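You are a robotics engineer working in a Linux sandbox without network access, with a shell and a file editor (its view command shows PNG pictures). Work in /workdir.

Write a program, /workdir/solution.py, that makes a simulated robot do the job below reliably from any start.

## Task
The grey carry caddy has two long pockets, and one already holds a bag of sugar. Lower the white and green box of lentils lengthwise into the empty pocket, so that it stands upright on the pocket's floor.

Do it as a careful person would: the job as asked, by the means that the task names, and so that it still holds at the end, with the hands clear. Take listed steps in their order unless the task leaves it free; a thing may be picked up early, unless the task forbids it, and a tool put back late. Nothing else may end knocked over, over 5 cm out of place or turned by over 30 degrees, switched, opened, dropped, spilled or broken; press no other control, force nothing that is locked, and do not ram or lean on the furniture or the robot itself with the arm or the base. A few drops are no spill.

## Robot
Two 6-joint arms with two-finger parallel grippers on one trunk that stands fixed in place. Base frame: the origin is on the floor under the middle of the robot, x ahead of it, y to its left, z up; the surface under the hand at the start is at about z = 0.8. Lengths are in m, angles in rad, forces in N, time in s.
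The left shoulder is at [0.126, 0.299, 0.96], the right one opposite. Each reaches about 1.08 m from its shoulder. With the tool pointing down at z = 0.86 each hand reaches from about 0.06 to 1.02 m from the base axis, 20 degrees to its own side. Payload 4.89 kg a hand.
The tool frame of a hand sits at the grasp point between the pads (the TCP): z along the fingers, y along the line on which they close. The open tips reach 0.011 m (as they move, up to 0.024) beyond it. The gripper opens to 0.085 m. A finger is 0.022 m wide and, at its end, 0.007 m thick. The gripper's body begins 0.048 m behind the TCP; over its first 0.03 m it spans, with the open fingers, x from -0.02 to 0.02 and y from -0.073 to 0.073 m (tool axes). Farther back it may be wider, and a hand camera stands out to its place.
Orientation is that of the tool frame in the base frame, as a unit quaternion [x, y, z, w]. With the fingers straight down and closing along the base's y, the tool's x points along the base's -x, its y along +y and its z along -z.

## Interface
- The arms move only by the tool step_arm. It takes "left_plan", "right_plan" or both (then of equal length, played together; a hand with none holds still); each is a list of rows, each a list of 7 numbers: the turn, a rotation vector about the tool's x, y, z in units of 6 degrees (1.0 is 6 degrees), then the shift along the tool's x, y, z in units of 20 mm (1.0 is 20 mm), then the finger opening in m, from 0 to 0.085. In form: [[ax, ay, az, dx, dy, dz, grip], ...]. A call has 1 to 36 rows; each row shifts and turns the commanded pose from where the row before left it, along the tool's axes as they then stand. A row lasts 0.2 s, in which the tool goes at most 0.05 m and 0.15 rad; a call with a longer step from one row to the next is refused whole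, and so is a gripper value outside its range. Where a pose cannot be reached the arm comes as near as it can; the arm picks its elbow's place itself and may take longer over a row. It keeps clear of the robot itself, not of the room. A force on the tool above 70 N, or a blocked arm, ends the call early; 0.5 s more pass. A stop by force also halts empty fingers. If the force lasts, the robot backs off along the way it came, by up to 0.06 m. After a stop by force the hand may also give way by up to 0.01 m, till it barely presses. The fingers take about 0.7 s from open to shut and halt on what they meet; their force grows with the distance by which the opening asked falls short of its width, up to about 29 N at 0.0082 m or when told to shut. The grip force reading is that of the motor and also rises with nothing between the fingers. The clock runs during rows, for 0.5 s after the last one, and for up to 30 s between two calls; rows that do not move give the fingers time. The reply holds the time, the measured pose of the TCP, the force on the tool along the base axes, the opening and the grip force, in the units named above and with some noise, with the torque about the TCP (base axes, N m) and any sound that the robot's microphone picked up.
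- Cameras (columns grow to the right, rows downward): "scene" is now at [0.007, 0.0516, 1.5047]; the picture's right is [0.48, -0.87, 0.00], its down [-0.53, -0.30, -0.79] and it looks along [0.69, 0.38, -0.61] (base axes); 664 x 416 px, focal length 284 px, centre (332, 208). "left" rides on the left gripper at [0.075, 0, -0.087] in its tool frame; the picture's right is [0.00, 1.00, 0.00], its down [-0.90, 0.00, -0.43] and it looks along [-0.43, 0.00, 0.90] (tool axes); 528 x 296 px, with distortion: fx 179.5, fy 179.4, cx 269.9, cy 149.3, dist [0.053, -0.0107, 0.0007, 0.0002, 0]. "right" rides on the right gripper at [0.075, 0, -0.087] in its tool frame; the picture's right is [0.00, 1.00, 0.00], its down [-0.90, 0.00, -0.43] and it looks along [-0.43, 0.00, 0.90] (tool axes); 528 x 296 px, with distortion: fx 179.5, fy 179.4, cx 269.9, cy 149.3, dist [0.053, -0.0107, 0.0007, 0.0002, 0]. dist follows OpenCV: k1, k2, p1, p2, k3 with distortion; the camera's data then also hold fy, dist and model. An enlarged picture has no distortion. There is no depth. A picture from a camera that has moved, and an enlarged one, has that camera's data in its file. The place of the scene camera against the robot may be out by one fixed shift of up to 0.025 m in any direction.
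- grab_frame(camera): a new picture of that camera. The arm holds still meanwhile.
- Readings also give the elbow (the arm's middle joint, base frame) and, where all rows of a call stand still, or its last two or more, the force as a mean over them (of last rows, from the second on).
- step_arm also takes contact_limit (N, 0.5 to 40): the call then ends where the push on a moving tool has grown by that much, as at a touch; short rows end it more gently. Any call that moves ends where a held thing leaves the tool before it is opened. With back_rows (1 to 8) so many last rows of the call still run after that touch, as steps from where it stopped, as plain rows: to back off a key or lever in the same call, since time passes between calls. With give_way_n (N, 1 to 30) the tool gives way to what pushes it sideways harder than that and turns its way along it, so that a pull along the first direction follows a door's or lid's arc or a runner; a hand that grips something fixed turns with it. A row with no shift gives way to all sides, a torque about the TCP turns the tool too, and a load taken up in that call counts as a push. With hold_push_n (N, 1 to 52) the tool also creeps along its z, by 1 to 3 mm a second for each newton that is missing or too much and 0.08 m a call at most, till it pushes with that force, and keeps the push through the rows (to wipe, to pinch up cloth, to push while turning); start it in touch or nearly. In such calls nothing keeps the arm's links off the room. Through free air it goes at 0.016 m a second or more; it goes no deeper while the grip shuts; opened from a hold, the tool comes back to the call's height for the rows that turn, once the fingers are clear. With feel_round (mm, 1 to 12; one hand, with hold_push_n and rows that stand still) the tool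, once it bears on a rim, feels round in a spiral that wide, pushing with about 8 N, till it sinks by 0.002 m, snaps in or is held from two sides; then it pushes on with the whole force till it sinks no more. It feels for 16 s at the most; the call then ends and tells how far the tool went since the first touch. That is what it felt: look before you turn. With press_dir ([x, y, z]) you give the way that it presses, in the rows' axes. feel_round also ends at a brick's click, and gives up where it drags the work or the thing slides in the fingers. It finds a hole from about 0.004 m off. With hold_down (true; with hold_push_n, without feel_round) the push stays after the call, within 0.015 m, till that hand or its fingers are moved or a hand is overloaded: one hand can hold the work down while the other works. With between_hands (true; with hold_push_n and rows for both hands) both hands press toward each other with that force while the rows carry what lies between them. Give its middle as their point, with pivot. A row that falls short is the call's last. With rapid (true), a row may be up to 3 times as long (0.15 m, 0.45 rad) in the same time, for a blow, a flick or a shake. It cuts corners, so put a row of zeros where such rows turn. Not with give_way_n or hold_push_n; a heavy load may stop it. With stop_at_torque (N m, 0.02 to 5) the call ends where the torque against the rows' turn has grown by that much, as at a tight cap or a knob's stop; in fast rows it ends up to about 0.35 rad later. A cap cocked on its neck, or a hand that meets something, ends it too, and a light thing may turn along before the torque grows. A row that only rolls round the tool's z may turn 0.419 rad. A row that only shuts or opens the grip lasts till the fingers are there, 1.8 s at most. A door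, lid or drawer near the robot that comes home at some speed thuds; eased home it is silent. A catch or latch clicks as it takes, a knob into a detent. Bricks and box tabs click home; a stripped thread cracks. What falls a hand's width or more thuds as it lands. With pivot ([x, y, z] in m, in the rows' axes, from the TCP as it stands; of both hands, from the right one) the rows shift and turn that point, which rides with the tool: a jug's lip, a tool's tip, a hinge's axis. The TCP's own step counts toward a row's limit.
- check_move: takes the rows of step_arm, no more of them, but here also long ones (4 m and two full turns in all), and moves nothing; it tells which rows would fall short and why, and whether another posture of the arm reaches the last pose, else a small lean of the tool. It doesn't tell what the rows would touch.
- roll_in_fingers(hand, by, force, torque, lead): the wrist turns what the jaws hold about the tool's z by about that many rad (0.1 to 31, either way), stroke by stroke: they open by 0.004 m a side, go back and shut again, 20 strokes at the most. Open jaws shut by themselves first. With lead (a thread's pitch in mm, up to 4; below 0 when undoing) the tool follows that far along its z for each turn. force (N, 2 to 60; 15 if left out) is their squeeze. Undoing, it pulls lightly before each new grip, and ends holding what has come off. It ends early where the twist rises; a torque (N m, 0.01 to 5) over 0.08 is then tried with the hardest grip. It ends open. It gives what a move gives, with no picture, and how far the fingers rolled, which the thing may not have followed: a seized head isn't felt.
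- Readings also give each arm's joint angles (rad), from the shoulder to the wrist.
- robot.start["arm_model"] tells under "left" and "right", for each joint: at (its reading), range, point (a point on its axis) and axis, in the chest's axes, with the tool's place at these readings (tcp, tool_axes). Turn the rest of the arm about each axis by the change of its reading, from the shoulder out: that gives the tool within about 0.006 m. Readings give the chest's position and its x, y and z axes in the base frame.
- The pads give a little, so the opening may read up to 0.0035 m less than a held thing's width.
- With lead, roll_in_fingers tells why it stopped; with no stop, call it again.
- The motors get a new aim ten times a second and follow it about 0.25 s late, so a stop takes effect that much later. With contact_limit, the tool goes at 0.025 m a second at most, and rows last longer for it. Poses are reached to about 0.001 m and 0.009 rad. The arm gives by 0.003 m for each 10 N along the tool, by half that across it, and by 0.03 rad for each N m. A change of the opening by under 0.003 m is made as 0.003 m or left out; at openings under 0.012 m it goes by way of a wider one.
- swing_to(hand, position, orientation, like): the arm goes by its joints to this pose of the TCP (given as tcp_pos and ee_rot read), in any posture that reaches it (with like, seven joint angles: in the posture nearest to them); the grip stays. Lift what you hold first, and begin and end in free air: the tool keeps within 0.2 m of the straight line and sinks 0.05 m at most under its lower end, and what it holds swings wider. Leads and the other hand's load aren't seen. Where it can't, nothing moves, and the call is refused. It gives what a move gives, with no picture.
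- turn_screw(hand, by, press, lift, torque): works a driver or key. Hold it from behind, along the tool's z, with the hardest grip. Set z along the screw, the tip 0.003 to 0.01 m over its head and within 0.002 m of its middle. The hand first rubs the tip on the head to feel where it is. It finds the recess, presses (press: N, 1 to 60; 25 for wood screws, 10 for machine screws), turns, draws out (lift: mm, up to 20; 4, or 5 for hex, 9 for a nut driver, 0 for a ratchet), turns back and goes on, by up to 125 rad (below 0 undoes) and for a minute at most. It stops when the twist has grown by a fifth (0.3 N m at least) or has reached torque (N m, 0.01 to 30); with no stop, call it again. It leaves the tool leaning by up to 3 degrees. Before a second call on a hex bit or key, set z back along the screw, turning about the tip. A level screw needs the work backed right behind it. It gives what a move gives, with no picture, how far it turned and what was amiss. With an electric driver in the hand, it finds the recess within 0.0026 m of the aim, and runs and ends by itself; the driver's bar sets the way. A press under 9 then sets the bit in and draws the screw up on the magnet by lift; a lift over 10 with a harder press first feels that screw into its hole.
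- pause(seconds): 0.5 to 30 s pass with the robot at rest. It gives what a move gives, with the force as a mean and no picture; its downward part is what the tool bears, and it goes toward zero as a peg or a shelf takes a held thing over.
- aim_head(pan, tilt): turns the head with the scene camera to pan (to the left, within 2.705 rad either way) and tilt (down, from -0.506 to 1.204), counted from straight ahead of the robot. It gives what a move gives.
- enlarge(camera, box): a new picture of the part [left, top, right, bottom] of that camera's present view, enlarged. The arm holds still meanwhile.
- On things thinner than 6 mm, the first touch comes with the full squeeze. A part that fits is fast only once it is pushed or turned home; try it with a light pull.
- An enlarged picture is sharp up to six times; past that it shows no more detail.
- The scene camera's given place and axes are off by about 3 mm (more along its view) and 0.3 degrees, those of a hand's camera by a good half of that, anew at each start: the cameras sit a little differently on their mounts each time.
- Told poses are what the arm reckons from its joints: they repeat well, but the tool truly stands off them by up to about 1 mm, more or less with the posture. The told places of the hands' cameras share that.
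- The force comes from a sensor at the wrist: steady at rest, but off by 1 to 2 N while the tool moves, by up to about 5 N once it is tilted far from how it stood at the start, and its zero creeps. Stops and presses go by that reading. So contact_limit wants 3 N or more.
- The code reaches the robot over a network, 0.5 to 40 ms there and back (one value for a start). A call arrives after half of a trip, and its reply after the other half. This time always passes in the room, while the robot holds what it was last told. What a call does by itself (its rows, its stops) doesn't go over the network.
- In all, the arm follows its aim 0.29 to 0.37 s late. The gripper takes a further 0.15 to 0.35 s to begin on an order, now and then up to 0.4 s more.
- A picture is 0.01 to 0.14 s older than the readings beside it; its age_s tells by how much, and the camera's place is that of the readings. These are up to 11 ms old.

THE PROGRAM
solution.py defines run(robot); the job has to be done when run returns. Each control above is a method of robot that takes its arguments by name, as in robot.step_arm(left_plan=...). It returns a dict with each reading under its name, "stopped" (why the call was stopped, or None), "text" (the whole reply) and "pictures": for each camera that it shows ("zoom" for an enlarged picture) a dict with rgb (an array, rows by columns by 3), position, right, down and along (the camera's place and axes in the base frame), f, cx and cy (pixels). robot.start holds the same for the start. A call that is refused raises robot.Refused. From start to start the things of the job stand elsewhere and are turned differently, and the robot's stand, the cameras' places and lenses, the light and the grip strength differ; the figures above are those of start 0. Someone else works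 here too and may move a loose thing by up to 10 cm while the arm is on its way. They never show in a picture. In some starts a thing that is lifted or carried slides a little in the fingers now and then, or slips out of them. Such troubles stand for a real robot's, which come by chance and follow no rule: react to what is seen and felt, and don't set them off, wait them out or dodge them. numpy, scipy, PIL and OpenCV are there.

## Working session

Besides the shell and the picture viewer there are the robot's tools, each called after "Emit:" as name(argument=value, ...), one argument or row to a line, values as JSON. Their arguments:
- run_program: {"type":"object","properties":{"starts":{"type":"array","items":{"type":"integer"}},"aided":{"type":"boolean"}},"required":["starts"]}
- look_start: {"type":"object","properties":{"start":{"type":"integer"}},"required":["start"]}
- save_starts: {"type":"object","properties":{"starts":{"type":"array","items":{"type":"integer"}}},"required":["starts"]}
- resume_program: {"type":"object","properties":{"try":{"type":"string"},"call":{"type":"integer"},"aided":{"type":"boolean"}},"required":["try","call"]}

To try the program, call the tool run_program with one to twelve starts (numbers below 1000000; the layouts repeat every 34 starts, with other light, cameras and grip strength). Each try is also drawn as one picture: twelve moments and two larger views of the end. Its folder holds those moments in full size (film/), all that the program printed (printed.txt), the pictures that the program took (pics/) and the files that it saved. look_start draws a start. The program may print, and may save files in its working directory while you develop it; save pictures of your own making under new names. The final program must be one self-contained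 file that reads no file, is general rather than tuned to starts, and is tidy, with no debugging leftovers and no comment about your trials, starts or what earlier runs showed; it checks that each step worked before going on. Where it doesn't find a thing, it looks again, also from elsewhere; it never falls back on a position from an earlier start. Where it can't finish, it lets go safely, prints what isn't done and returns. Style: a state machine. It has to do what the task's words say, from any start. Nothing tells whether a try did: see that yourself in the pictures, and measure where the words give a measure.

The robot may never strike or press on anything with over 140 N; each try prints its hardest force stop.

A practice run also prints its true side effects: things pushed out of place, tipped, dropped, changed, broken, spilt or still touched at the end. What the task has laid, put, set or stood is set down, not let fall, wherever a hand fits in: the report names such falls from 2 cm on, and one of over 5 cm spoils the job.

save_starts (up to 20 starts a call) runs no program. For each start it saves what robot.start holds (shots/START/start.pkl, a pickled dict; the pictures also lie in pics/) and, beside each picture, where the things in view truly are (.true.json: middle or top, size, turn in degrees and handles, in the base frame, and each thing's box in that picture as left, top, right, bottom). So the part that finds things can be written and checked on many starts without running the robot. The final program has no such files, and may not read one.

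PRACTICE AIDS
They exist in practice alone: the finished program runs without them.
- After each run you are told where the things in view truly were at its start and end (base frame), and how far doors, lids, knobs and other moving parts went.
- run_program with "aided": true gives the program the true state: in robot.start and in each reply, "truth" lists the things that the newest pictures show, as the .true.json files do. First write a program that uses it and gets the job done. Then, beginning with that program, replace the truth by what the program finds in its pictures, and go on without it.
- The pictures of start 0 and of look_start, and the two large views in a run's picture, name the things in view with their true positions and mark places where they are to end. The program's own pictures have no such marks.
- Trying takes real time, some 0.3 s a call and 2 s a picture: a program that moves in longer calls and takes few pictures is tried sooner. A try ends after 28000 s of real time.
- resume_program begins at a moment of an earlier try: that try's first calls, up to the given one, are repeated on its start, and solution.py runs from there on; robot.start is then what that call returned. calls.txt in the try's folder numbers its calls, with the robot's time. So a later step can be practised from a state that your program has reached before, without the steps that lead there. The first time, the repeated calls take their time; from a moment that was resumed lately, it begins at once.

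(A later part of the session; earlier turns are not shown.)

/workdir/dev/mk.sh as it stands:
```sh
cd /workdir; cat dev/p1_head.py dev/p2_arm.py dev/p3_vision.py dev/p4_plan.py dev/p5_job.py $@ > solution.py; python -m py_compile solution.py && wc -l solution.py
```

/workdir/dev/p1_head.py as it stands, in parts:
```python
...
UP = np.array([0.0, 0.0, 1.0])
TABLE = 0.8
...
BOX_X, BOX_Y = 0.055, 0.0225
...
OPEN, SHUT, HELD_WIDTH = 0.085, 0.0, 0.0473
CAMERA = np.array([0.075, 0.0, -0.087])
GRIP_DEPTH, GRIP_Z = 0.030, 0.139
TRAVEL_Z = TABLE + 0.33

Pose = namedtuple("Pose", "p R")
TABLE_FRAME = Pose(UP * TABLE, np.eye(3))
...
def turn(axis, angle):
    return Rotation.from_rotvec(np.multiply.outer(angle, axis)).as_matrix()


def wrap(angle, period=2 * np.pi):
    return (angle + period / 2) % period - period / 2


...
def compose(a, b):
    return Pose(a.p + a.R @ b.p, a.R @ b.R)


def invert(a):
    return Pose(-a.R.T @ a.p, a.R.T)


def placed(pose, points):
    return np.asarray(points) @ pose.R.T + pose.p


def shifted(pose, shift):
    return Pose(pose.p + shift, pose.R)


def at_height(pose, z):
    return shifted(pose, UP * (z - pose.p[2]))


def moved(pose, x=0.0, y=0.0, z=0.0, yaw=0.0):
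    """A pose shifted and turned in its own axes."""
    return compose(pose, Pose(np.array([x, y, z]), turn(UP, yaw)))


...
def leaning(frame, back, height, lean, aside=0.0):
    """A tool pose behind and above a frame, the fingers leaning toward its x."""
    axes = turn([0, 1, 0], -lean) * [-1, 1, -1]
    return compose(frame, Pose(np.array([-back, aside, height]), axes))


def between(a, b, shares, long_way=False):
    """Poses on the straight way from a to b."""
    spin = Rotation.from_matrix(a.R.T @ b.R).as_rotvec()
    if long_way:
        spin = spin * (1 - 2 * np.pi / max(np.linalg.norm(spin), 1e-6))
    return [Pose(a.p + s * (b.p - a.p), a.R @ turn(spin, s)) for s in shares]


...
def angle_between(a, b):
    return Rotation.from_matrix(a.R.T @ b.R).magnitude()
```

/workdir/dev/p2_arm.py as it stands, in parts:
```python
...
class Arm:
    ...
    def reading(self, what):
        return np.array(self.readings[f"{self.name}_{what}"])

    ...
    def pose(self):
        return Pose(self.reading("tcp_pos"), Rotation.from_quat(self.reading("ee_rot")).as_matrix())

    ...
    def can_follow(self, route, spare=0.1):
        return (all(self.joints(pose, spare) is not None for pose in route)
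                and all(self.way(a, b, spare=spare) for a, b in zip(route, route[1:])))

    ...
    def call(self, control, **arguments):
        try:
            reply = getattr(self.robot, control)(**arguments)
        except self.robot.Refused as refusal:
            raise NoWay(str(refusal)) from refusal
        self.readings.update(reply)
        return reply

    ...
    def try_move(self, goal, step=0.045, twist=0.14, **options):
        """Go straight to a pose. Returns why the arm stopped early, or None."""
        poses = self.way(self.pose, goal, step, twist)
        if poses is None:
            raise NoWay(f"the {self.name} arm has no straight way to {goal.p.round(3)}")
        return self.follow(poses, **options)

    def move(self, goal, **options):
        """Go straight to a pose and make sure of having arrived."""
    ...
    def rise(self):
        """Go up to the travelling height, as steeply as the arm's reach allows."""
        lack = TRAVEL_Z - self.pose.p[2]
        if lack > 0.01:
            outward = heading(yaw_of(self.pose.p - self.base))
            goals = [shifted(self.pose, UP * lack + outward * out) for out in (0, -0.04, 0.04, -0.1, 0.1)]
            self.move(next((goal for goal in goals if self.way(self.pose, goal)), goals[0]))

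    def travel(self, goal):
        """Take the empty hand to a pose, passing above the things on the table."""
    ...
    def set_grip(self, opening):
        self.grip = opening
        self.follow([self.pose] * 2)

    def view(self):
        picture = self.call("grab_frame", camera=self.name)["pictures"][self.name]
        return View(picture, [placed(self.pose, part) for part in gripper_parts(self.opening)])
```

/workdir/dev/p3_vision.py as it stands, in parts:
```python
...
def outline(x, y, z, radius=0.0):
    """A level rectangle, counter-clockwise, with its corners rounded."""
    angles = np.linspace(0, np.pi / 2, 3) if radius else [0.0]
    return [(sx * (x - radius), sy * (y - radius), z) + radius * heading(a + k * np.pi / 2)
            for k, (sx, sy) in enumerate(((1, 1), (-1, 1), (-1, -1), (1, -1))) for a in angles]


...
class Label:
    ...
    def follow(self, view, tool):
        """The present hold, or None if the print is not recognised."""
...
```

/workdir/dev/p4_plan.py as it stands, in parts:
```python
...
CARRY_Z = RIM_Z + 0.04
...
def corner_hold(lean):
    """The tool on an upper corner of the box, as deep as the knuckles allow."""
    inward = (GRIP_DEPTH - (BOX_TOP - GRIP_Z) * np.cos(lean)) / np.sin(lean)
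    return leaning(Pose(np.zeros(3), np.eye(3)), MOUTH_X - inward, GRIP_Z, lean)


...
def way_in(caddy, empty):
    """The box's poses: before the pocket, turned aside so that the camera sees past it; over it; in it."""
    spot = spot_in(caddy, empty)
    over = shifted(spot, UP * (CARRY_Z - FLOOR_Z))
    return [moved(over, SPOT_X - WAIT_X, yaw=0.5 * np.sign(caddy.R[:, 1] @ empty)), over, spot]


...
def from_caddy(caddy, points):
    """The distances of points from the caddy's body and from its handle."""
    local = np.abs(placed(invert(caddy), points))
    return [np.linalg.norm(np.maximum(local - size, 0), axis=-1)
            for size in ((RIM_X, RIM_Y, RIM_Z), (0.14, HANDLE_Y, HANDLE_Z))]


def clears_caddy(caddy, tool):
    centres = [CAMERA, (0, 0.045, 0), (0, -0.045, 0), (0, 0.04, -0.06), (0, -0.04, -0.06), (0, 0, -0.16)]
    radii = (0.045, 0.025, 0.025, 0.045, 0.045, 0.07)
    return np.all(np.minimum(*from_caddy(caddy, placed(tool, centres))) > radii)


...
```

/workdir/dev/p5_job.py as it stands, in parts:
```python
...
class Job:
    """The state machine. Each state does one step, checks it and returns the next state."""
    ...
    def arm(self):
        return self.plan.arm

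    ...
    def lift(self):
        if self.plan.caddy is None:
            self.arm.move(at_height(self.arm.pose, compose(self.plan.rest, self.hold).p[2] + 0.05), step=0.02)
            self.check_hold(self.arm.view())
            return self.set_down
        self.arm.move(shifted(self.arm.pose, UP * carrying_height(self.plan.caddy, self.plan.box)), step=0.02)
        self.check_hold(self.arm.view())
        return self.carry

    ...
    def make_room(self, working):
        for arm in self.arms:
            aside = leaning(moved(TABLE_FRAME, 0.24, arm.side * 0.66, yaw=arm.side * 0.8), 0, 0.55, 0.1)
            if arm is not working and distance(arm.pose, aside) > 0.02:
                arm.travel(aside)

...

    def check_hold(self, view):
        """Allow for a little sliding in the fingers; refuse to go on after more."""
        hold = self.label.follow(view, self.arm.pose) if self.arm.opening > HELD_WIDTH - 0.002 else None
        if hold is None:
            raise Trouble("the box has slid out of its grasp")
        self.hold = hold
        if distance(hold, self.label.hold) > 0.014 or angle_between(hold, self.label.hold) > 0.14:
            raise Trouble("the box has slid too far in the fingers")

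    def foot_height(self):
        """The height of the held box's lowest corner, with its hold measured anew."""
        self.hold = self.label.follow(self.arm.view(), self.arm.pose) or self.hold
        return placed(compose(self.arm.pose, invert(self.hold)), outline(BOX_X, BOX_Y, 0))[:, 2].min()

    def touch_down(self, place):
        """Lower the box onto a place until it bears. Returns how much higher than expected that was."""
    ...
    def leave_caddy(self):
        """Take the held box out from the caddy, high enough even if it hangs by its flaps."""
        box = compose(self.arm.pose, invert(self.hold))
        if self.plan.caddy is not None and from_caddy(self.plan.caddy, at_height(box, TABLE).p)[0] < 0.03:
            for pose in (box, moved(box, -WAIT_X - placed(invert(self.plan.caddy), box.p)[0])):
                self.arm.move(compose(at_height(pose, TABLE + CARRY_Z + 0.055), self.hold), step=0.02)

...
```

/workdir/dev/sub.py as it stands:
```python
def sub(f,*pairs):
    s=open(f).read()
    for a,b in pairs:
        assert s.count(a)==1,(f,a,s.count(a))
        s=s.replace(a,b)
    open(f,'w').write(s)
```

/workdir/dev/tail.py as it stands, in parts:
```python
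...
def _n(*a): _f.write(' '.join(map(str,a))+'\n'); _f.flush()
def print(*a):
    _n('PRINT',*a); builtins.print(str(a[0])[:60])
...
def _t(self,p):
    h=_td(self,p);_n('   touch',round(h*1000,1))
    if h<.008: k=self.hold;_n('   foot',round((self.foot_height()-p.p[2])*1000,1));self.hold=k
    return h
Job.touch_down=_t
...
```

View /workdir/runs/017_start143/film.png

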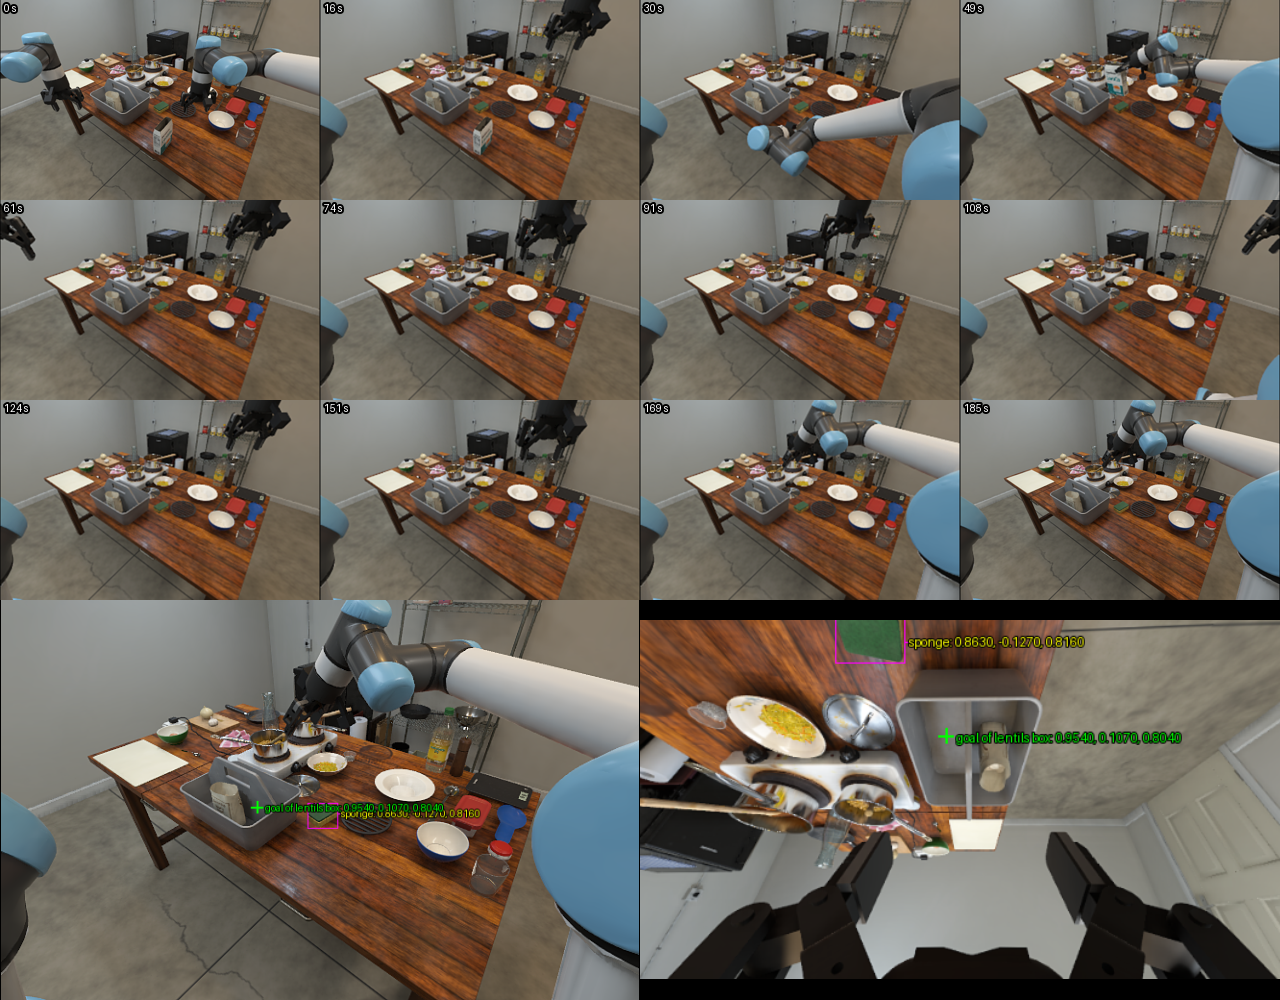

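```bash
cd /workdir && head -c 1500 dev/ex3.py; echo; echo ----; head -c 600 dev/ex2.py; python - <<'E'
import json,glob
f=glob.glob('shots/0/*.true.json')+glob.glob('shots/0/pics/*.true.json')+glob.glob('start0/pics/*.true.json')
d=json.load(open(f[0]))
d=d if isinstance(d,list) else list(d.values())[0]
print([t for t in d if 'lentil' in str(t)][0])
E
```

```text
def box(b):
    return [t for t in b.r['truth'] if t['name']=='lentils box'][0]
def run(robot):
    b = Bot(robot)
    t = box(b); B = np.array(t['centre']); B[2] = .8
    yaw = (np.radians(t['yaw']) + np.pi/2 - .5) % np.pi - np.pi/2 + .5; h = heading(yaw); R = tool_axes(yaw, np.radians(45))
    hand = 'right'
    b.move(hand, b.pose(hand)[0] * [1,1,0] + UP * 1.12)
    G = B + UP * .14 - h * .025
    b.move(hand, G + UP * .13, R)
    b.move(hand, G, R, step=.02)
    def rep(tag):
        r = b.take(robot.pause(seconds=.6)); t = box(b); p, Rn = b.pose(hand)
        print('#', tag, r['clock'], 'rel', np.round(np.array(t['centre']) - p, 3), t['tilt'], r[hand + '_mean force'], r[hand + '_wrist_torque'], r[hand + '_opening'], r[hand + '_finger_force'])
    rep('open')
    b.jaws(hand, 0.0); rep('shut')
    for z in (.015, .04, .15, .15, .04):
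        b.move(hand, G + UP * z, R, step=.02); rep(z)
    b.shot(hand)
    b.move(hand, G - UP * .01, R, contact_limit=4); rep('down')
    b.jaws(hand, 0.085); rep('open')
    b.move(hand, G + UP * .13, R); rep('away')
    b.save()

----
def run(robot):
    b = Bot(robot)
    B = np.array([0.394, 0.117, 0.8]); yaw = np.radians(-44); h = heading(yaw); R = tool_axes(yaw, 0)
    b.move('right', B + UP * .30, R)
    for z in (.175, .16, .145, .13):
        b.move('right', B + UP * z, R, step=.02)
        b.jaws('right', 0.0)
        b.jaws('right', 0.085)
    b.move('right', B + UP * .24, R)
    b.jaws('right', 0.0)
    b.move('right', B + UP * .13, R, contact_limit=4)
    b.move('right', B + UP * .24, R)
    b.jaws('right', 0.085)
    b.move('right', B + UP * .14, R, step=.02)
    b.jaws('right', 0.0)
    print(robot.pause(secondTraceback (most recent call last):
  File "<stdin>", line 5, in <module>
TypeError: 'float' object is not iterable
```

```bash
cd /workdir && cat > dev/x2.py <<'E'

def run(robot):
    job=Job(robot);f=open('notes.txt','w')
    def tb():
        for _ in range(1):
            for t in a.readings['truth']:
                if t['name']=='lentils box': return t
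        a.call('grab_frame',camera='scene')
        return [t for t in a.readings['truth'] if t['name']=='lentils box'][0]
    for a in job.arms: a.travel(leaning(TABLE_FRAME,-.47,.55,.15,a.side*.33))
    a=job.arms[1];job.make_room(a);a.call('grab_frame',camera='right')
    home=None
    holds={'corner':corner_hold(np.radians(50)),'centre':leaning(Pose(np.zeros(3),np.eye(3)),0,.141,0)}
    for k in range(10):
        kind=('centre','corner')[k%2];hold=holds[kind]
        t=tb()
        if t['tilt']>5: f.write('toppled\n');break
        yaw=wrap(np.radians(t['yaw']),np.pi)
        box=Pose(np.array([*t['centre'][:2],TABLE]),turn(UP,yaw))
        home=home or Pose(np.array([.56,-.2,TABLE]),np.eye(3))
        g=compose(box,hold)
        a.travel(moved(g,z=-.1));a.move(g,step=.02);a.set_grip(SHUT)
        line=f'{kind} op {a.opening} F {a.reading("finger_force")}:'
        h=compose(home,hold);t0=a.readings['clock']
        ok=True
        for goal in [shifted(g,UP*.06)]+[shifted(h,np.array([.04*s,.05*s,.06])) for s in (1,-1,1,-1,1,0)]:
            st=a.try_move(goal,step=.02,twist=.1)
            if st or a.opening<.03:
                line+=f' SLIP at {a.readings["clock"]-t0:.1f}';ok=False;a.call('pause',seconds=1);break
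            t=tb();line+=f' {(t["centre"][2]-a.pose.p[2]+hold.p[2]-.085)*1000:.0f}/{t["tilt"]:.0f}'
        if ok: a.try_move(shifted(h,-UP*.01),step=.02,contact_limit=4);line+=f' T{a.readings["clock"]-t0:.0f}'
        a.set_grip(OPEN);a.move(moved(a.pose,z=-.1));a.rise();a.call('grab_frame',camera='right')
        f.write(line+'\n');f.flush()
E
sh dev/mk.sh dev/x2.py
```

```text
1140 solution.py
```

Emit:
run_program(
  starts=[143,141,145,137],
  aided=true,
)

```text
start 143: the program ran to its end; ended at 277 s after 145 calls; force stops 0; side effects: none; picture: runs/018_start143/film.png
truly, at the start (base frame, m): lentils box middle [0.544, -0.093, 0.885], turned 139.0 degrees; cereal bowl middle [0.643, -0.46, 0.834], turned -135.0 degrees; tumbler middle [0.506, -0.527, 0.846], turned -135.0 degrees; bag of sugar middle [0.871, 0.19, 0.873], turned -135.0 degrees; trivet middle [0.831, -0.279, 0.809], turned -135.0 degrees; carry caddy middle [0.912, 0.148, 0.905], turned -135.0 degrees; cutlery drawer middle [0.715, -0.149, 0.685], slid to 0.0 (shut 0.0, open 0.33); sponge middle [0.863, -0.127, 0.816]
truly, at the end (base frame, m): lentils box middle [0.554, -0.206, 0.885], turned 180.0 degrees
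truly, parts that move: cutlery drawer slides from 0 (shut) to 330 (open) mm: 0 at the start, 0 to 0 on the way, 0 at the end; kitchen timer dial turns from 0 (shut) to 355 (open) degrees: 0 at the start, 0 to 0 on the way, 0 at the end

start 141: the program ran to its end; ended at 263 s after 140 calls; force stops 0; side effects: none; picture: runs/018_start141/film.png
truly, at the start (base frame, m): lentils box middle [0.46, -0.212, 0.885], turned 102.0 degrees; caddy top [0.918, 0.072, 0.804], turned -135.0 degrees; trivet middle [0.795, -0.315, 0.809], turned -135.0 degrees; cereal bowl middle [0.608, -0.495, 0.834], turned -135.0 degrees; sponge middle [0.827, -0.163, 0.816]; bag of sugar middle [0.835, 0.155, 0.873], turned -135.0 degrees; carry caddy middle [0.877, 0.113, 0.905], turned -135.0 degrees; tumbler middle [0.47, -0.562, 0.846], turned -135.0 degrees; cutlery drawer middle [0.679, -0.184, 0.685], slid to 0.0 (shut 0.0, open 0.33); lid middle [0.728, -0.658, 0.859], turned -45.0 degrees; pasta bowl middle [0.94, -0.502, 0.822], turned -135.0 degrees; kitchen timer dial middle [0.559, -0.658, 0.848], turned to 0.0 degrees (shut 0.0, open 355.0); food box middle [0.728, -0.658, 0.83], turned -45.0 degrees; kitchen timer middle [0.559, -0.658, 0.817], turned -135.0 degrees
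truly, at the end (base frame, m): lentils box middle [0.534, -0.2, 0.885], turned 178.0 degrees; cereal bowl middle [0.608, -0.495, 0.834], turned -135.0 degrees; tumbler middle [0.47, -0.562, 0.846], turned -135.0 degrees
truly, parts that move: cutlery drawer slides from 0 (shut) to 330 (open) mm: 0 at the start, 0 to 0 on the way, 0 at the end; kitchen timer dial turns from 0 (shut) to 355 (open) degrees: 0 at the start, 0 to 0 on the way, 0 at the end

start 145: the program ran to its end; ended at 248 s after 130 calls; force stops 0; side effects: none; picture: runs/018_start145/film.png
truly, at the start (base frame, m): lentils box middle [0.52, -0.265, 0.885], turned 91.0 degrees; cereal bowl middle [0.644, -0.459, 0.834], turned -135.0 degrees; tumbler middle [0.506, -0.527, 0.846], turned -135.0 degrees; trivet middle [0.831, -0.279, 0.809], turned -135.0 degrees; kitchen timer dial middle [0.594, -0.622, 0.848], turned to 0.0 degrees (shut 0.0, open 355.0); kitchen timer middle [0.594, -0.622, 0.817], turned -135.0 degrees; lid middle [0.764, -0.622, 0.859], turned -45.0 degrees; sponge middle [0.863, -0.127, 0.816]; bag of sugar middle [0.871, 0.19, 0.873], turned -135.0 degrees; food box middle [0.764, -0.622, 0.83], turned -45.0 degrees; cutlery drawer middle [0.715, -0.149, 0.685], slid to 0.0 (shut 0.0, open 0.33)
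truly, at the end (base frame, m): lentils box middle [0.533, -0.203, 0.885], turned 179.0 degrees; cereal bowl middle [0.644, -0.459, 0.834], turned -135.0 degrees; tumbler middle [0.506, -0.527, 0.846], turned -135.0 degrees
truly, parts that move: kitchen timer dial turns from 0 (shut) to 355 (open) degrees: 0 at the start, 0 to 0 on the way, 0 at the end; cutlery drawer slides from 0 (shut) to 330 (open) mm: 0 at the start, 0 to 0 on the way, 0 at the end

start 137: the program crashed; ended at 194 s after 102 calls; force stops 0; side effects: none; picture: runs/018_start137/film.png
truly, at the start (base frame, m): lentils box middle [0.578, -0.189, 0.885], turned 36.0 degrees; cereal bowl middle [0.643, -0.46, 0.834], turned -135.0 degrees; tumbler middle [0.506, -0.527, 0.846], turned -135.0 degrees; bag of sugar middle [0.871, 0.19, 0.873], turned -135.0 degrees; carry caddy middle [0.912, 0.148, 0.905], turned -135.0 degrees; trivet middle [0.831, -0.279, 0.809], turned -135.0 degrees
truly, at the end (base frame, m): lentils box middle [0.506, -0.259, 0.885], turned 7.0 degrees; tumbler middle [0.506, -0.527, 0.846], turned -135.0 degrees; cereal bowl middle [0.643, -0.46, 0.834], turned -135.0 degrees
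truly, parts that move: cutlery drawer slides from 0 (shut) to 330 (open) mm: 0 at the start, 0 to 0 on the way, 0 at the end; kitchen timer dial turns from 0 (shut) to 355 (open) degrees: 0 at the start, 0 to 0 on the way, 0 at the end
Traceback (most recent call last):
  File "solution.py", line 1129, in run
    a.travel(moved(g,z=-.1));a.move(g,step=.02);a.set_grip(SHUT)
    ~~~~~~~~^^^^^^^^^^^^^^^^
  File "solution.py", line 257, in travel
    self.move(goal)
    ~~~~~~~~~^^^^^^
  File "solution.py", line 229, in move
    stopped = self.try_move(goal, **options)
  File "solution.py", line 223, in try_move
    raise NoWay(f"the {self.name} arm has no straight way to {goal.p.round(3)}")
<run_path>.NoWay: the right arm has no straight way to [ 0.392 -0.273  1.003]
```

```bash
cd /workdir && for d in runs/018*; do echo $d; cat $d/notes.txt; done; sh dev/mk.sh dev/tail.py
```

```text
runs/018_start137
centre op 0.0476 F 20.1: 0/1 1/0 1/0 -3/0 -3/0 -4/1 -3/0 T19
corner op 0.0476 F 20.5: -0/0 0/0 -3/2 -3/2 -3/2 -2/2 -3/2 T19
centre op 0.0476 F 19.9: SLIP at 1.7
corner op 0.0476 F 19.7: 1/0 1/1 1/0 2/1 SLIP at 10.5
centre op 0.0476 F 20.9: -0/1 0/1 -0/0 -0/1 -1/1 -0/1 -0/1 T18
corner op 0.0476 F 20.9: -0/1 SLIP at 3.4
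centre op 0.0476 F 20.0: 0/0 0/1 SLIP at 6.1
runs/018_start141
centre op 0.0471 F 42.7: -0/0 -0/1 -0/0 -1/0 -0/0 SLIP at 14.9
corner op 0.0471 F 42.5: SLIP at 1.9
centre op 0.0471 F 42.1: -36/0 SLIP at 4.1
corner op 0.0471 F 42.3: 0/0 1/0 0/0 -0/0 1/0 1/0 SLIP at 14.9
centre op 0.0471 F 41.0: SLIP at 1.7
corner op 0.0471 F 40.0: 1/0 1/0 -4/4 -4/3 SLIP at 10.4
centre op 0.0471 F 43.5: -1/0 -1/0 -5/0 -5/0 -6/0 -6/0 -5/0 T19
corner op 0.0471 F 42.9: -0/0 0/0 -0/0 -0/0 -1/1 0/1 0/0 T19
centre op 0.0471 F 41.4: -1/1 -1/0 SLIP at 5.5
corner op 0.0471 F 42.8: 0/0 0/0 -6/4 -6/4 SLIP at 10.7
runs/018_start143
centre op 0.0472 F 42.3: 0/0 1/0 1/0 0/0 1/0 0/0 -4/0 T19
corner op 0.0472 F 39.9: -1/0 -0/0 -1/0 -1/0 -1/0 -4/3 -5/3 T18
centre op 0.0472 F 43.8: SLIP at 1.8
corner op 0.0472 F 42.2: 0/0 -0/0 -0/0 0/0 SLIP at 10.1
centre op 0.0472 F 43.6: -0/0 -0/0 -0/0 -1/0 -0/0 -0/0 -1/0 T18
corner op 0.0472 F 42.5: -44/0 -44/0 -44/0 -44/0 -44/0 -43/0 -44/1 T18
centre op 0.0472 F 43.4: SLIP at 1.7
corner op 0.0467 F 43.4: -0/0 -0/0 0/0 0/0 -0/0 1/0 0/0 T20
centre op 0.0472 F 43.2: 0/1 0/1 SLIP at 5.9
corner op 0.0472 F 42.3: -0/0 0/0 -0/0 SLIP at 8.3
runs/018_start145
centre op 0.0477 F 19.6: 0/1 0/0 -1/0 -1/0 -0/1 -1/0 -0/0 T22
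corner op 0.0477 F 19.5: -52/1 SLIP at 4.6
centre op 0.0477 F 19.2: -0/0 -1/0 -0/0 0/0 0/0 SLIP at 13.6
corner op 0.0477 F 19.7: SLIP at 2.3
centre op 0.0477 F 19.3: 1/0 1/0 SLIP at 5.8
corner op 0.0477 F 18.6: 1/0 1/0 0/0 0/0 SLIP at 11.3
centre op 0.0477 F 19.5: SLIP at 2.0
corner op 0.0477 F 19.4: SLIP at 1.7
centre op 0.0477 F 18.6: -34/0 -34/0 -34/1 -34/0 -34/0 -34/0 -34/1 T19
corner op 0.0477 F 19.7: SLIP at 1.8
1160 solution.py
```

```bash
cd /workdir && for s in 147 148 57; do grep -A5 ">> lower" runs/017_start$s/notes.txt | paste -sd' '; done; grep -l "slid out" runs/*/notes.txt; python - <<'E'
import pickle,cv2,numpy as np
ims=[]
for s in (147,148,57):
    L=pickle.load(open(f'runs/017_start{s}/log.pkl','rb'))
    ls=[l for l in L if l['tag'] in('grasp','lower')]
    ims.append(np.hstack([l['pic']['rgb'][:,:,::-1] for l in ls[-3:]]))
cv2.imwrite('pics/a.png',np.vstack(ims))
E
```

```text
>> lower 39.2 left op 0.0472    slide [ 0.5  0.  -0. ] 0.6    stopped stopped in row 11 (left hand): the force on the tool changed by as much as was asked; the commanded pose now lies on the row's line, as far along as t    touch 2.4    slide [ 1.7  0.  -2. ] 7.7    foot 3.0
>> lower 35.7 left op 0.0473    slide [-0.5  0.   0.5] 0.3    stopped stopped in row 11 (left hand): the force on the tool changed by as much as was asked; the commanded pose now lies on the row's line, as far along as t    touch 0.0    slide [ 1.9  0.  -1.9] 4.6    foot 1.2
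>> lower 82.4 left op 0.0476    slide [-1.  0.  1.] 0.9    stopped stopped in row 11 (left hand): the force on the tool changed by as much as was asked; the commanded pose now lies on the row's line, as far along as t    touch -0.4    slide [ 3.6  0.  -2.6] 8.9    foot 1.9
runs/011_start4/notes.txt
runs/013_start18/notes.txt
```

View /workdir/pics/a.png

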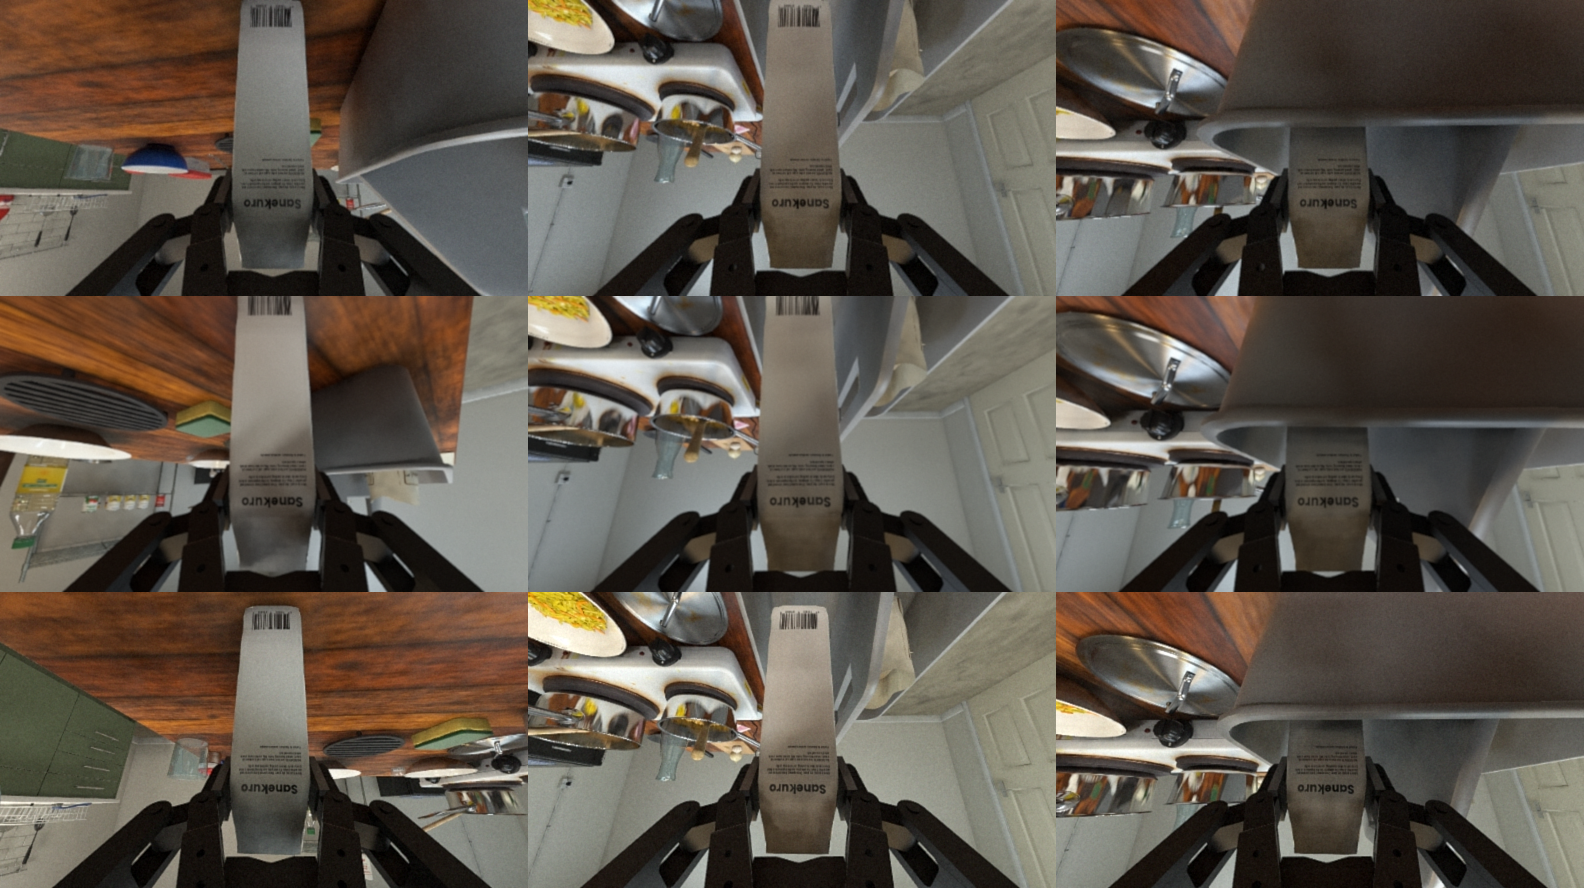

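```bash
cd /workdir && grep -A22 -m1 ">> lower" runs/016_start147/notes.txt | cut -c1-120; grep -B6 -A8 "slid" runs/013_start18/notes.txt runs/015_start126/notes.txt -h | cut -c1-100; python - <<'E'
import pickle,cv2,numpy as np
ims=[]
L=pickle.load(open(f'runs/016_start147/log.pkl','rb'))
print([l['tag'] for l in L])
ls=[l for l in L if l['tag'] in('grasp','lower','carry')]
ims.append(np.hstack([l['pic']['rgb'][:,:,::-1] for l in [ls[1],ls[3],ls[4]]]))
for r in ('013_start18','015_start126'):
    L=pickle.load(open(f'runs/{r}/log.pkl','rb'))
    print([(l['tag'],l['opening']) for l in L if l['tag'] in('grasp','lift','lower','carry')])
    ls=[l for l in L if l['tag'] in('grasp','lift','lower','carry')]
    ims.append(np.hstack([l['pic']['rgb'][:,:,::-1] for l in ls[:3]]))
cv2.imwrite('pics/a.png',np.vstack(ims))
E
```

```text
>> lower 74.5 right op 0.0476
   slide [-0.1  0.   3.2] 2.3
   stopped stopped in row 10 (right hand): the force on the tool changed by as much as was asked; the commanded pose now
   stopped stopped in row 2 (right hand): the force on the tool changed by as much as was asked; the commanded pose now 
   touch 21.0
PRINT Setback: the box met something above the pocket's floor.
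>> leave_caddy 89.8 right op 0.0472
>> carry 96.0 right op 0.0472
   slide [ 1.8  0.  23.6] 1.7
PRINT Setback: the box has slid too far in the fingers.
>> set_down 99.9 right op 0.0472
>> leave_caddy 99.9 right op 0.0472
   stopped stopped in row 12 (right hand): the force on the tool changed by as much as was asked; the commanded pose now
   stopped stopped in row 2 (right hand): the force on the tool changed by as much as was asked; the commanded pose now 
   touch 16.3
>> let_go 117.7 right op 0.0472
>> choose 122.8 right op 0.0852
   plan left lean 50 (0.6531,0.0586,0.8000,-54.0) rest (0.6531,0.0586,0.8000,-54.0) caddy (0.8783,0.1855,0.8000,45.0)
>> aim 122.8 left op 0.0848
   fit box U (0.6688,0.0388,0.8000,-232.1) 0.56
>> choose 134.5 left op 0.0848
   plan left lean 50 (0.6688,0.0388,0.8000,-52.1) rest (0.6688,0.0388,0.8000,-52.1) caddy (0.8783,0.1855,0.8000,45.0)
>> aim 134.5 left op 0.0848
>> aim 15.4 left op 0.0852
   fit box U (0.4115,-0.2094,0.8000,38.8) 0.56
>> approach 27.1 left op 0.0852
   fit box U (0.4092,-0.2074,0.8000,36.0) 0.63
>> grasp 33.9 left op 0.0852
>> lift 36.1 left op 0.0471
   slide [-0.5  0.  -0. ] 0.3
>> carry 38.8 left op 0.0471
   stopped stopped in row 9 (left hand): the held thing left the tool; the commanded pose is now the
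PRINT Setback: stopped in row 9 (left hand): the held thing left the tool; the commanded pose is now
>> clear_hands 42.4 left op 0.0
>> survey 45.6 left op 0.0849
   fit box U (0.4817,-0.2172,0.8000,70.3) 1.06
   fit box B (0.9379,-0.5259,0.8000,54.3) 0.24
   fit box S (0.9109,-0.4850,0.8000,-150.5) 0.27
--
>> aim 111.8 right op 0.0852
   fit box U (0.4815,-0.2319,0.8000,66.6) 0.54
>> approach 120.5 right op 0.0852
   fit box U (0.4826,-0.2260,0.8000,68.4) 0.19
>> grasp 127.4 right op 0.0852
>> lift 129.6 right op 0.0471
PRINT Setback: the box has slid out of its grasp.
>> set_down 133.3 right op 0.0423
>> leave_caddy 133.3 right op 0.0423
   stopped stopped in row 9 (right hand): the force on the tool changed by as much as was asked; the
   stopped stopped in row 2 (right hand): the force on the tool changed by as much as was asked; the
   touch 37.9
>> let_go 144.6 right op 0.0423
>> choose 149.6 right op 0.0852
   plan right lean 50 (0.4815,-0.2319,0.8000,66.6) rest (0.4815,-0.2319,0.8000,66.6) caddy (0.8802,0
>> aim 149.6 right op 0.0852
   fit box U (0.4804,-0.2396,0.8000,64.8) 0.54
>> approach 153.3 right op 0.0852
   fit box U (0.4788,-0.2363,0.8000,67.5) 0.15
>> grasp 160.2 right op 0.0852
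>> lift 162.4 right op 0.0471
   slide [ 0.5  0.  -0. ] 0.3
>> carry 165.1 right op 0.0471
   slide [-0.8  0.   4.2] 3.7
   fit caddy U (0.8795,0.1133,0.8000,45.0) 0.41
>> lower 168.5 right op 0.0471
   slide [-1.8  0.   4.4] 4.0
   stopped stopped in row 11 (right hand): the force on the tool changed by as much as was asked; th
   touch 1.4
>> let_go 181.7 right op 0.0471
>> verify 186.4 right op 0.0852
   fit caddy U (0.8776,0.1157,0.8000,45.0) 0.56
   fit top U (0.8690,0.0034,0.8040,45.4) 0.39
PRINT The box of lentils stands in the pocket.
--
>> aim 18.6 right op 0.0851
   fit box U (0.6643,-0.0843,0.8000,23.4) 0.42
>> approach 20.8 right op 0.0851
   fit box U (0.6650,-0.0860,0.8000,22.0) 0.24
>> grasp 28.0 right op 0.0851
>> lift 30.1 right op 0.0473
   slide [ 5.6  0.  27. ] 6.3
PRINT Setback: the box has slid too far in the fingers.
>> set_down 34.5 right op 0.0473
>> leave_caddy 34.5 right op 0.0473
   stopped stopped in row 10 (right hand): the force on the tool changed by as much as was asked; th
   touch 2.5
>> let_go 44.5 right op 0.0473
>> choose 49.5 right op 0.0851
   plan right lean 50 (0.6643,-0.0843,0.8000,23.4) rest (0.6643,-0.0843,0.8000,23.4) caddy (0.9477,0
>> aim 49.5 right op 0.0851
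   fit box U (0.6656,-0.0824,0.8000,24.7) 0.41
>> approach 53.3 right op 0.0851
   fit box U (0.6660,-0.0842,0.8000,22.5) 0.22
>> grasp 60.4 right op 0.0851
>> lift 63.0 right op 0.0473
   slide [0.  0.  0.2] 0.3
>> carry 65.7 right op 0.0473
   slide [0.  0.  0.3] 0.0
   fit caddy U (0.9460,0.1074,0.8000,44.3) 0.38
>> lower 68.2 right op 0.0473
   slide [-1.3  0.   4.2] 4.0
   stopped stopped in row 11 (right hand): the force on the tool changed by as much as was asked; th
   touch 2.2
>> let_go 81.4 right op 0.0473
>> verify 86.5 right op 0.0851
   fit caddy U (0.9471,0.1096,0.8000,44.6) 0.55
   fit top U (0.9364,-0.0032,0.8040,45.0) 0.35
PRINT The box of lentils stands in the pocket.
['survey', 'survey', 'inspect', 'aim', 'approach', 'grasp', 'survey', 'survey', 'aim', 'approach', 'grasp', 'lift', 'carry', 'lower', 'carry', 'aim', 'aim', 'approach', 'grasp', 'lift', 'carry', 'lower', 'verify']
[('grasp', 0.0471), ('lift', 0.0471), ('grasp', 0.0471), ('grasp', 0.0471), ('grasp', 0.0471), ('lift', 0.0423), ('grasp', 0.0471), ('lift', 0.0471), ('carry', 0.0471), ('lower', 0.0471)]
[('grasp', 0.0473), ('lift', 0.0473), ('grasp', 0.0473), ('lift', 0.0473), ('carry', 0.0473), ('lower', 0.0473)]
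```

View /workdir/pics/a.png

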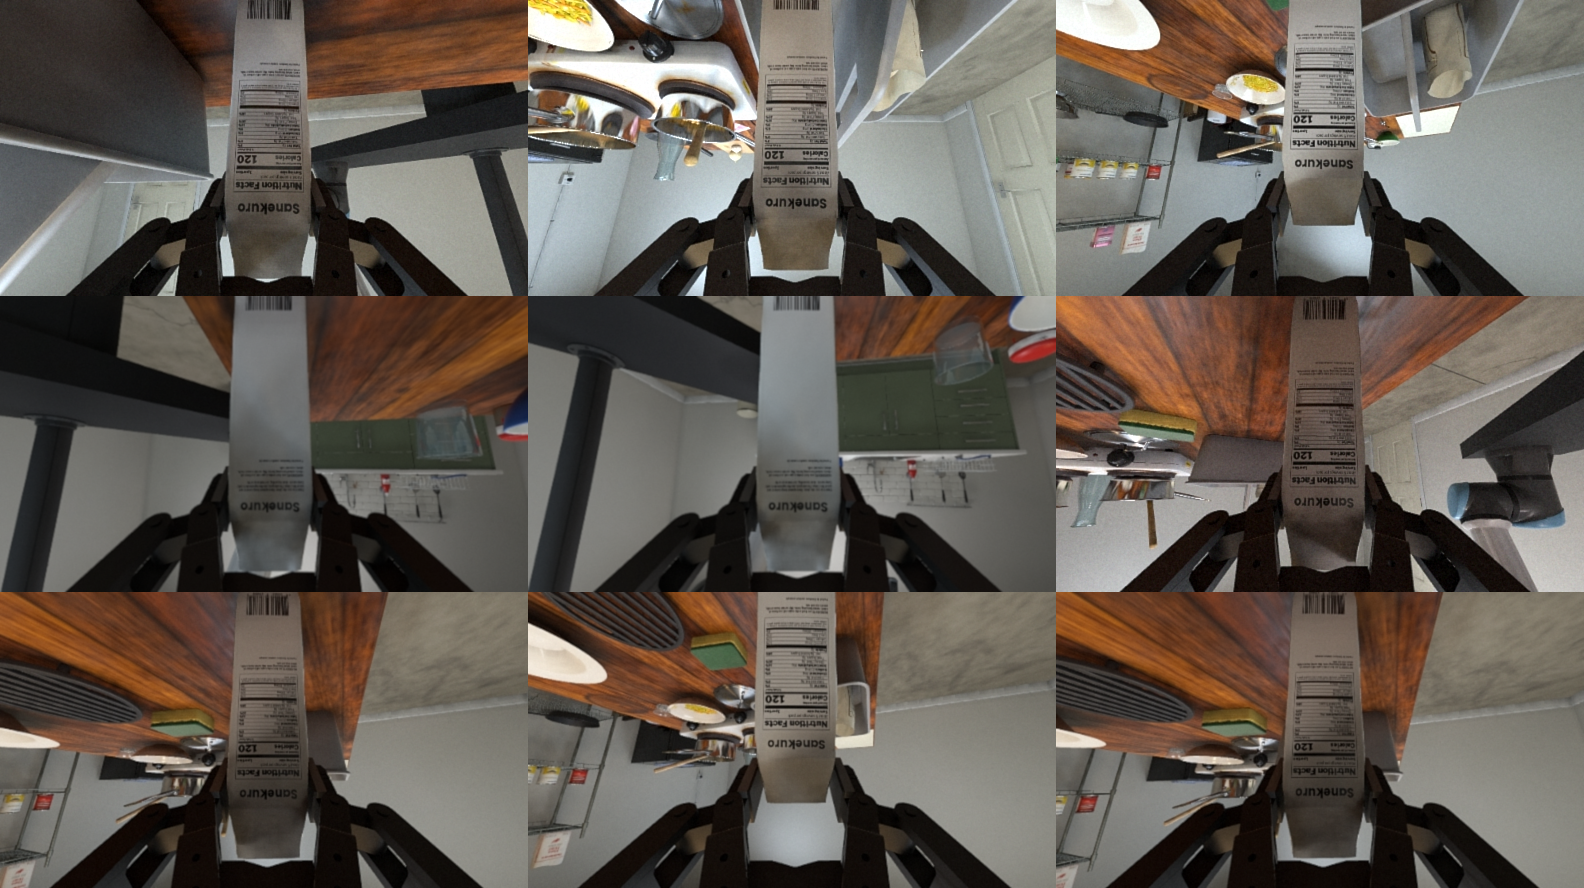

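```bash
cd /workdir && python - <<'E'
import sys; sys.path.insert(0,'dev')
from sub import sub
sub('dev/p1_head.py',("GRIP_DEPTH, GRIP_Z = 0.030, 0.139\n","GRIP_DEPTH, GRIP_Z, LONGEST_SLIDE = 0.030, 0.139, 0.055\n"))
sub('dev/p5_job.py',
("""        self.check_hold(self.arm.view())
        if self.touch_down(spot) < 0.008 or self.foot_height() < spot.p[2] + 0.006:
""","""        self.hold = self.present_hold(self.arm.view()) or self.hold
        height = self.touch_down(spot)
        if height < 0.008 or height < self.further_slide() + 0.012:
"""),
("""    def foot_height(self):
        \"\"\"The height of the held box's lowest corner, with its hold measured anew.\"\"\"
        self.hold = self.label.follow(self.arm.view(), self.arm.pose) or self.hold
        return placed(compose(self.arm.pose, invert(self.hold)), outline(BOX_X, BOX_Y, 0))[:, 2].min()

""","""    def further_slide(self):
        \"\"\"How far the box may have slid down since its hold was last measured.\"\"\"
        hold = self.present_hold(self.arm.view())
        return LONGEST_SLIDE if hold is None else hold.p[2] - self.hold.p[2]

"""),
("""    def check_hold(self, view):
        \"\"\"Allow for a little sliding in the fingers; refuse to go on after more.\"\"\"
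        hold = self.label.follow(view, self.arm.pose) if self.arm.opening > HELD_WIDTH - 0.002 else None
""","""    def present_hold(self, view):
        \"\"\"The tool's pose on the held box, or None if the box has slid beyond measuring.\"\"\"
        return self.label.follow(view, self.arm.pose) if self.arm.opening > HELD_WIDTH - 0.002 else None

    def check_hold(self, view):
        \"\"\"Allow for a little sliding in the fingers; refuse to go on after more.\"\"\"
        hold = self.present_hold(view)
"""),
("> 0.014 or angle_between(hold, self.label.hold) > 0.14:","> 0.016 or angle_between(hold, self.label.hold) > 0.22:"),
("TABLE + CARRY_Z + 0.055","TABLE + CARRY_Z + LONGEST_SLIDE"))
sub('dev/tail.py',("""    if h<.008: k=self.hold;_n('   foot',round((self.foot_height()-p.p[2])*1000,1));self.hold=k
""",""))
E
cat > dev/x3.py <<'E'

# ---- dev harness: take the box, lay it down in a random way, then run the job afresh
import types
_job_run=run
def run(robot):
    rng=np.random.default_rng(int(abs(robot.start['left_tcp_pos'][0]*1e4+robot.start['pictures']['scene']['f']*1e3))%100000+SEED)
    job=Job(robot);state=job.survey
    def topple():
        a=job.arm;box=job.plan.box
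        stand=way_in(job.plan.caddy,job.empty)[0]
        for _ in range(500):
            s=rng.uniform(*SHARE)
            here=at_height(between(box,stand,[s])[0],TABLE)
            kind=rng.choice(KINDS)
            if kind=='back': tilt=turn([1,0,0],rng.choice([-1,1])*.5);z=.02
            if kind=='side': tilt=turn([0,1,0],rng.choice([-1,1])*.95);z=.055
            if kind=='drop': tilt=turn([0,1,0],rng.uniform(0,.5))@turn([1,0,0],rng.normal()*.12);z=.16
            here=moved(here,yaw=rng.uniform(-1.5,1.5)*(kind!='drop'))
            goal=Pose(here.p+UP*z,here.R@tilt)
            top=goal.p+.2*goal.R[:,2]*[1,1,0]/np.linalg.norm(goal.R[:2,2])
            loc=placed(invert(job.plan.caddy),top);side=np.sign(job.plan.caddy.R[:,1]@job.empty)
            if kind!='drop' and (loc[1]*side<-.1 or from_caddy(job.caddy,top)[0]<.02): continue
            hand=compose(goal,job.hold);up=shifted(a.pose,UP*.08);away=moved(hand,z=-.09)
            route=[a.pose,up,shifted(hand,UP*.04),hand,away]
            if a.can_follow(route,0.02) and all(clears_caddy(job.caddy,p) for p in route[1:]) and min(placed(hand,[CAMERA,(0,0,-.16)])[:,2])>TABLE+.08: break
        else: _n('NO SETUP');return None
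        _n('SETUP',kind,round(s,2))
        for p in route[1:4]: a.move(p,step=.04)
        a.set_grip(OPEN);a.call('pause',seconds=1.0);a.try_move(away);a.rise()
        return 'done'
    for _ in range(60):
        try: state=topple() if state==job.lift else state()
        except Trouble as t: state=partial(job.recover,t)
        if state in (None,'done'): break
    if state is None: return
    _n('PRINT FRESH.. -----')
    class R:
        start=job.arms[0].readings
        def __getattr__(s,k): return getattr(robot,k)
    _job_run(R())
E
echo "SEED=0;KINDS=['back'];SHARE=(0,1)" > dev/x3cfg.py; sh dev/mk.sh dev/tail.py dev/x3cfg.py dev/x3.py
```

```text
1205 solution.py
```

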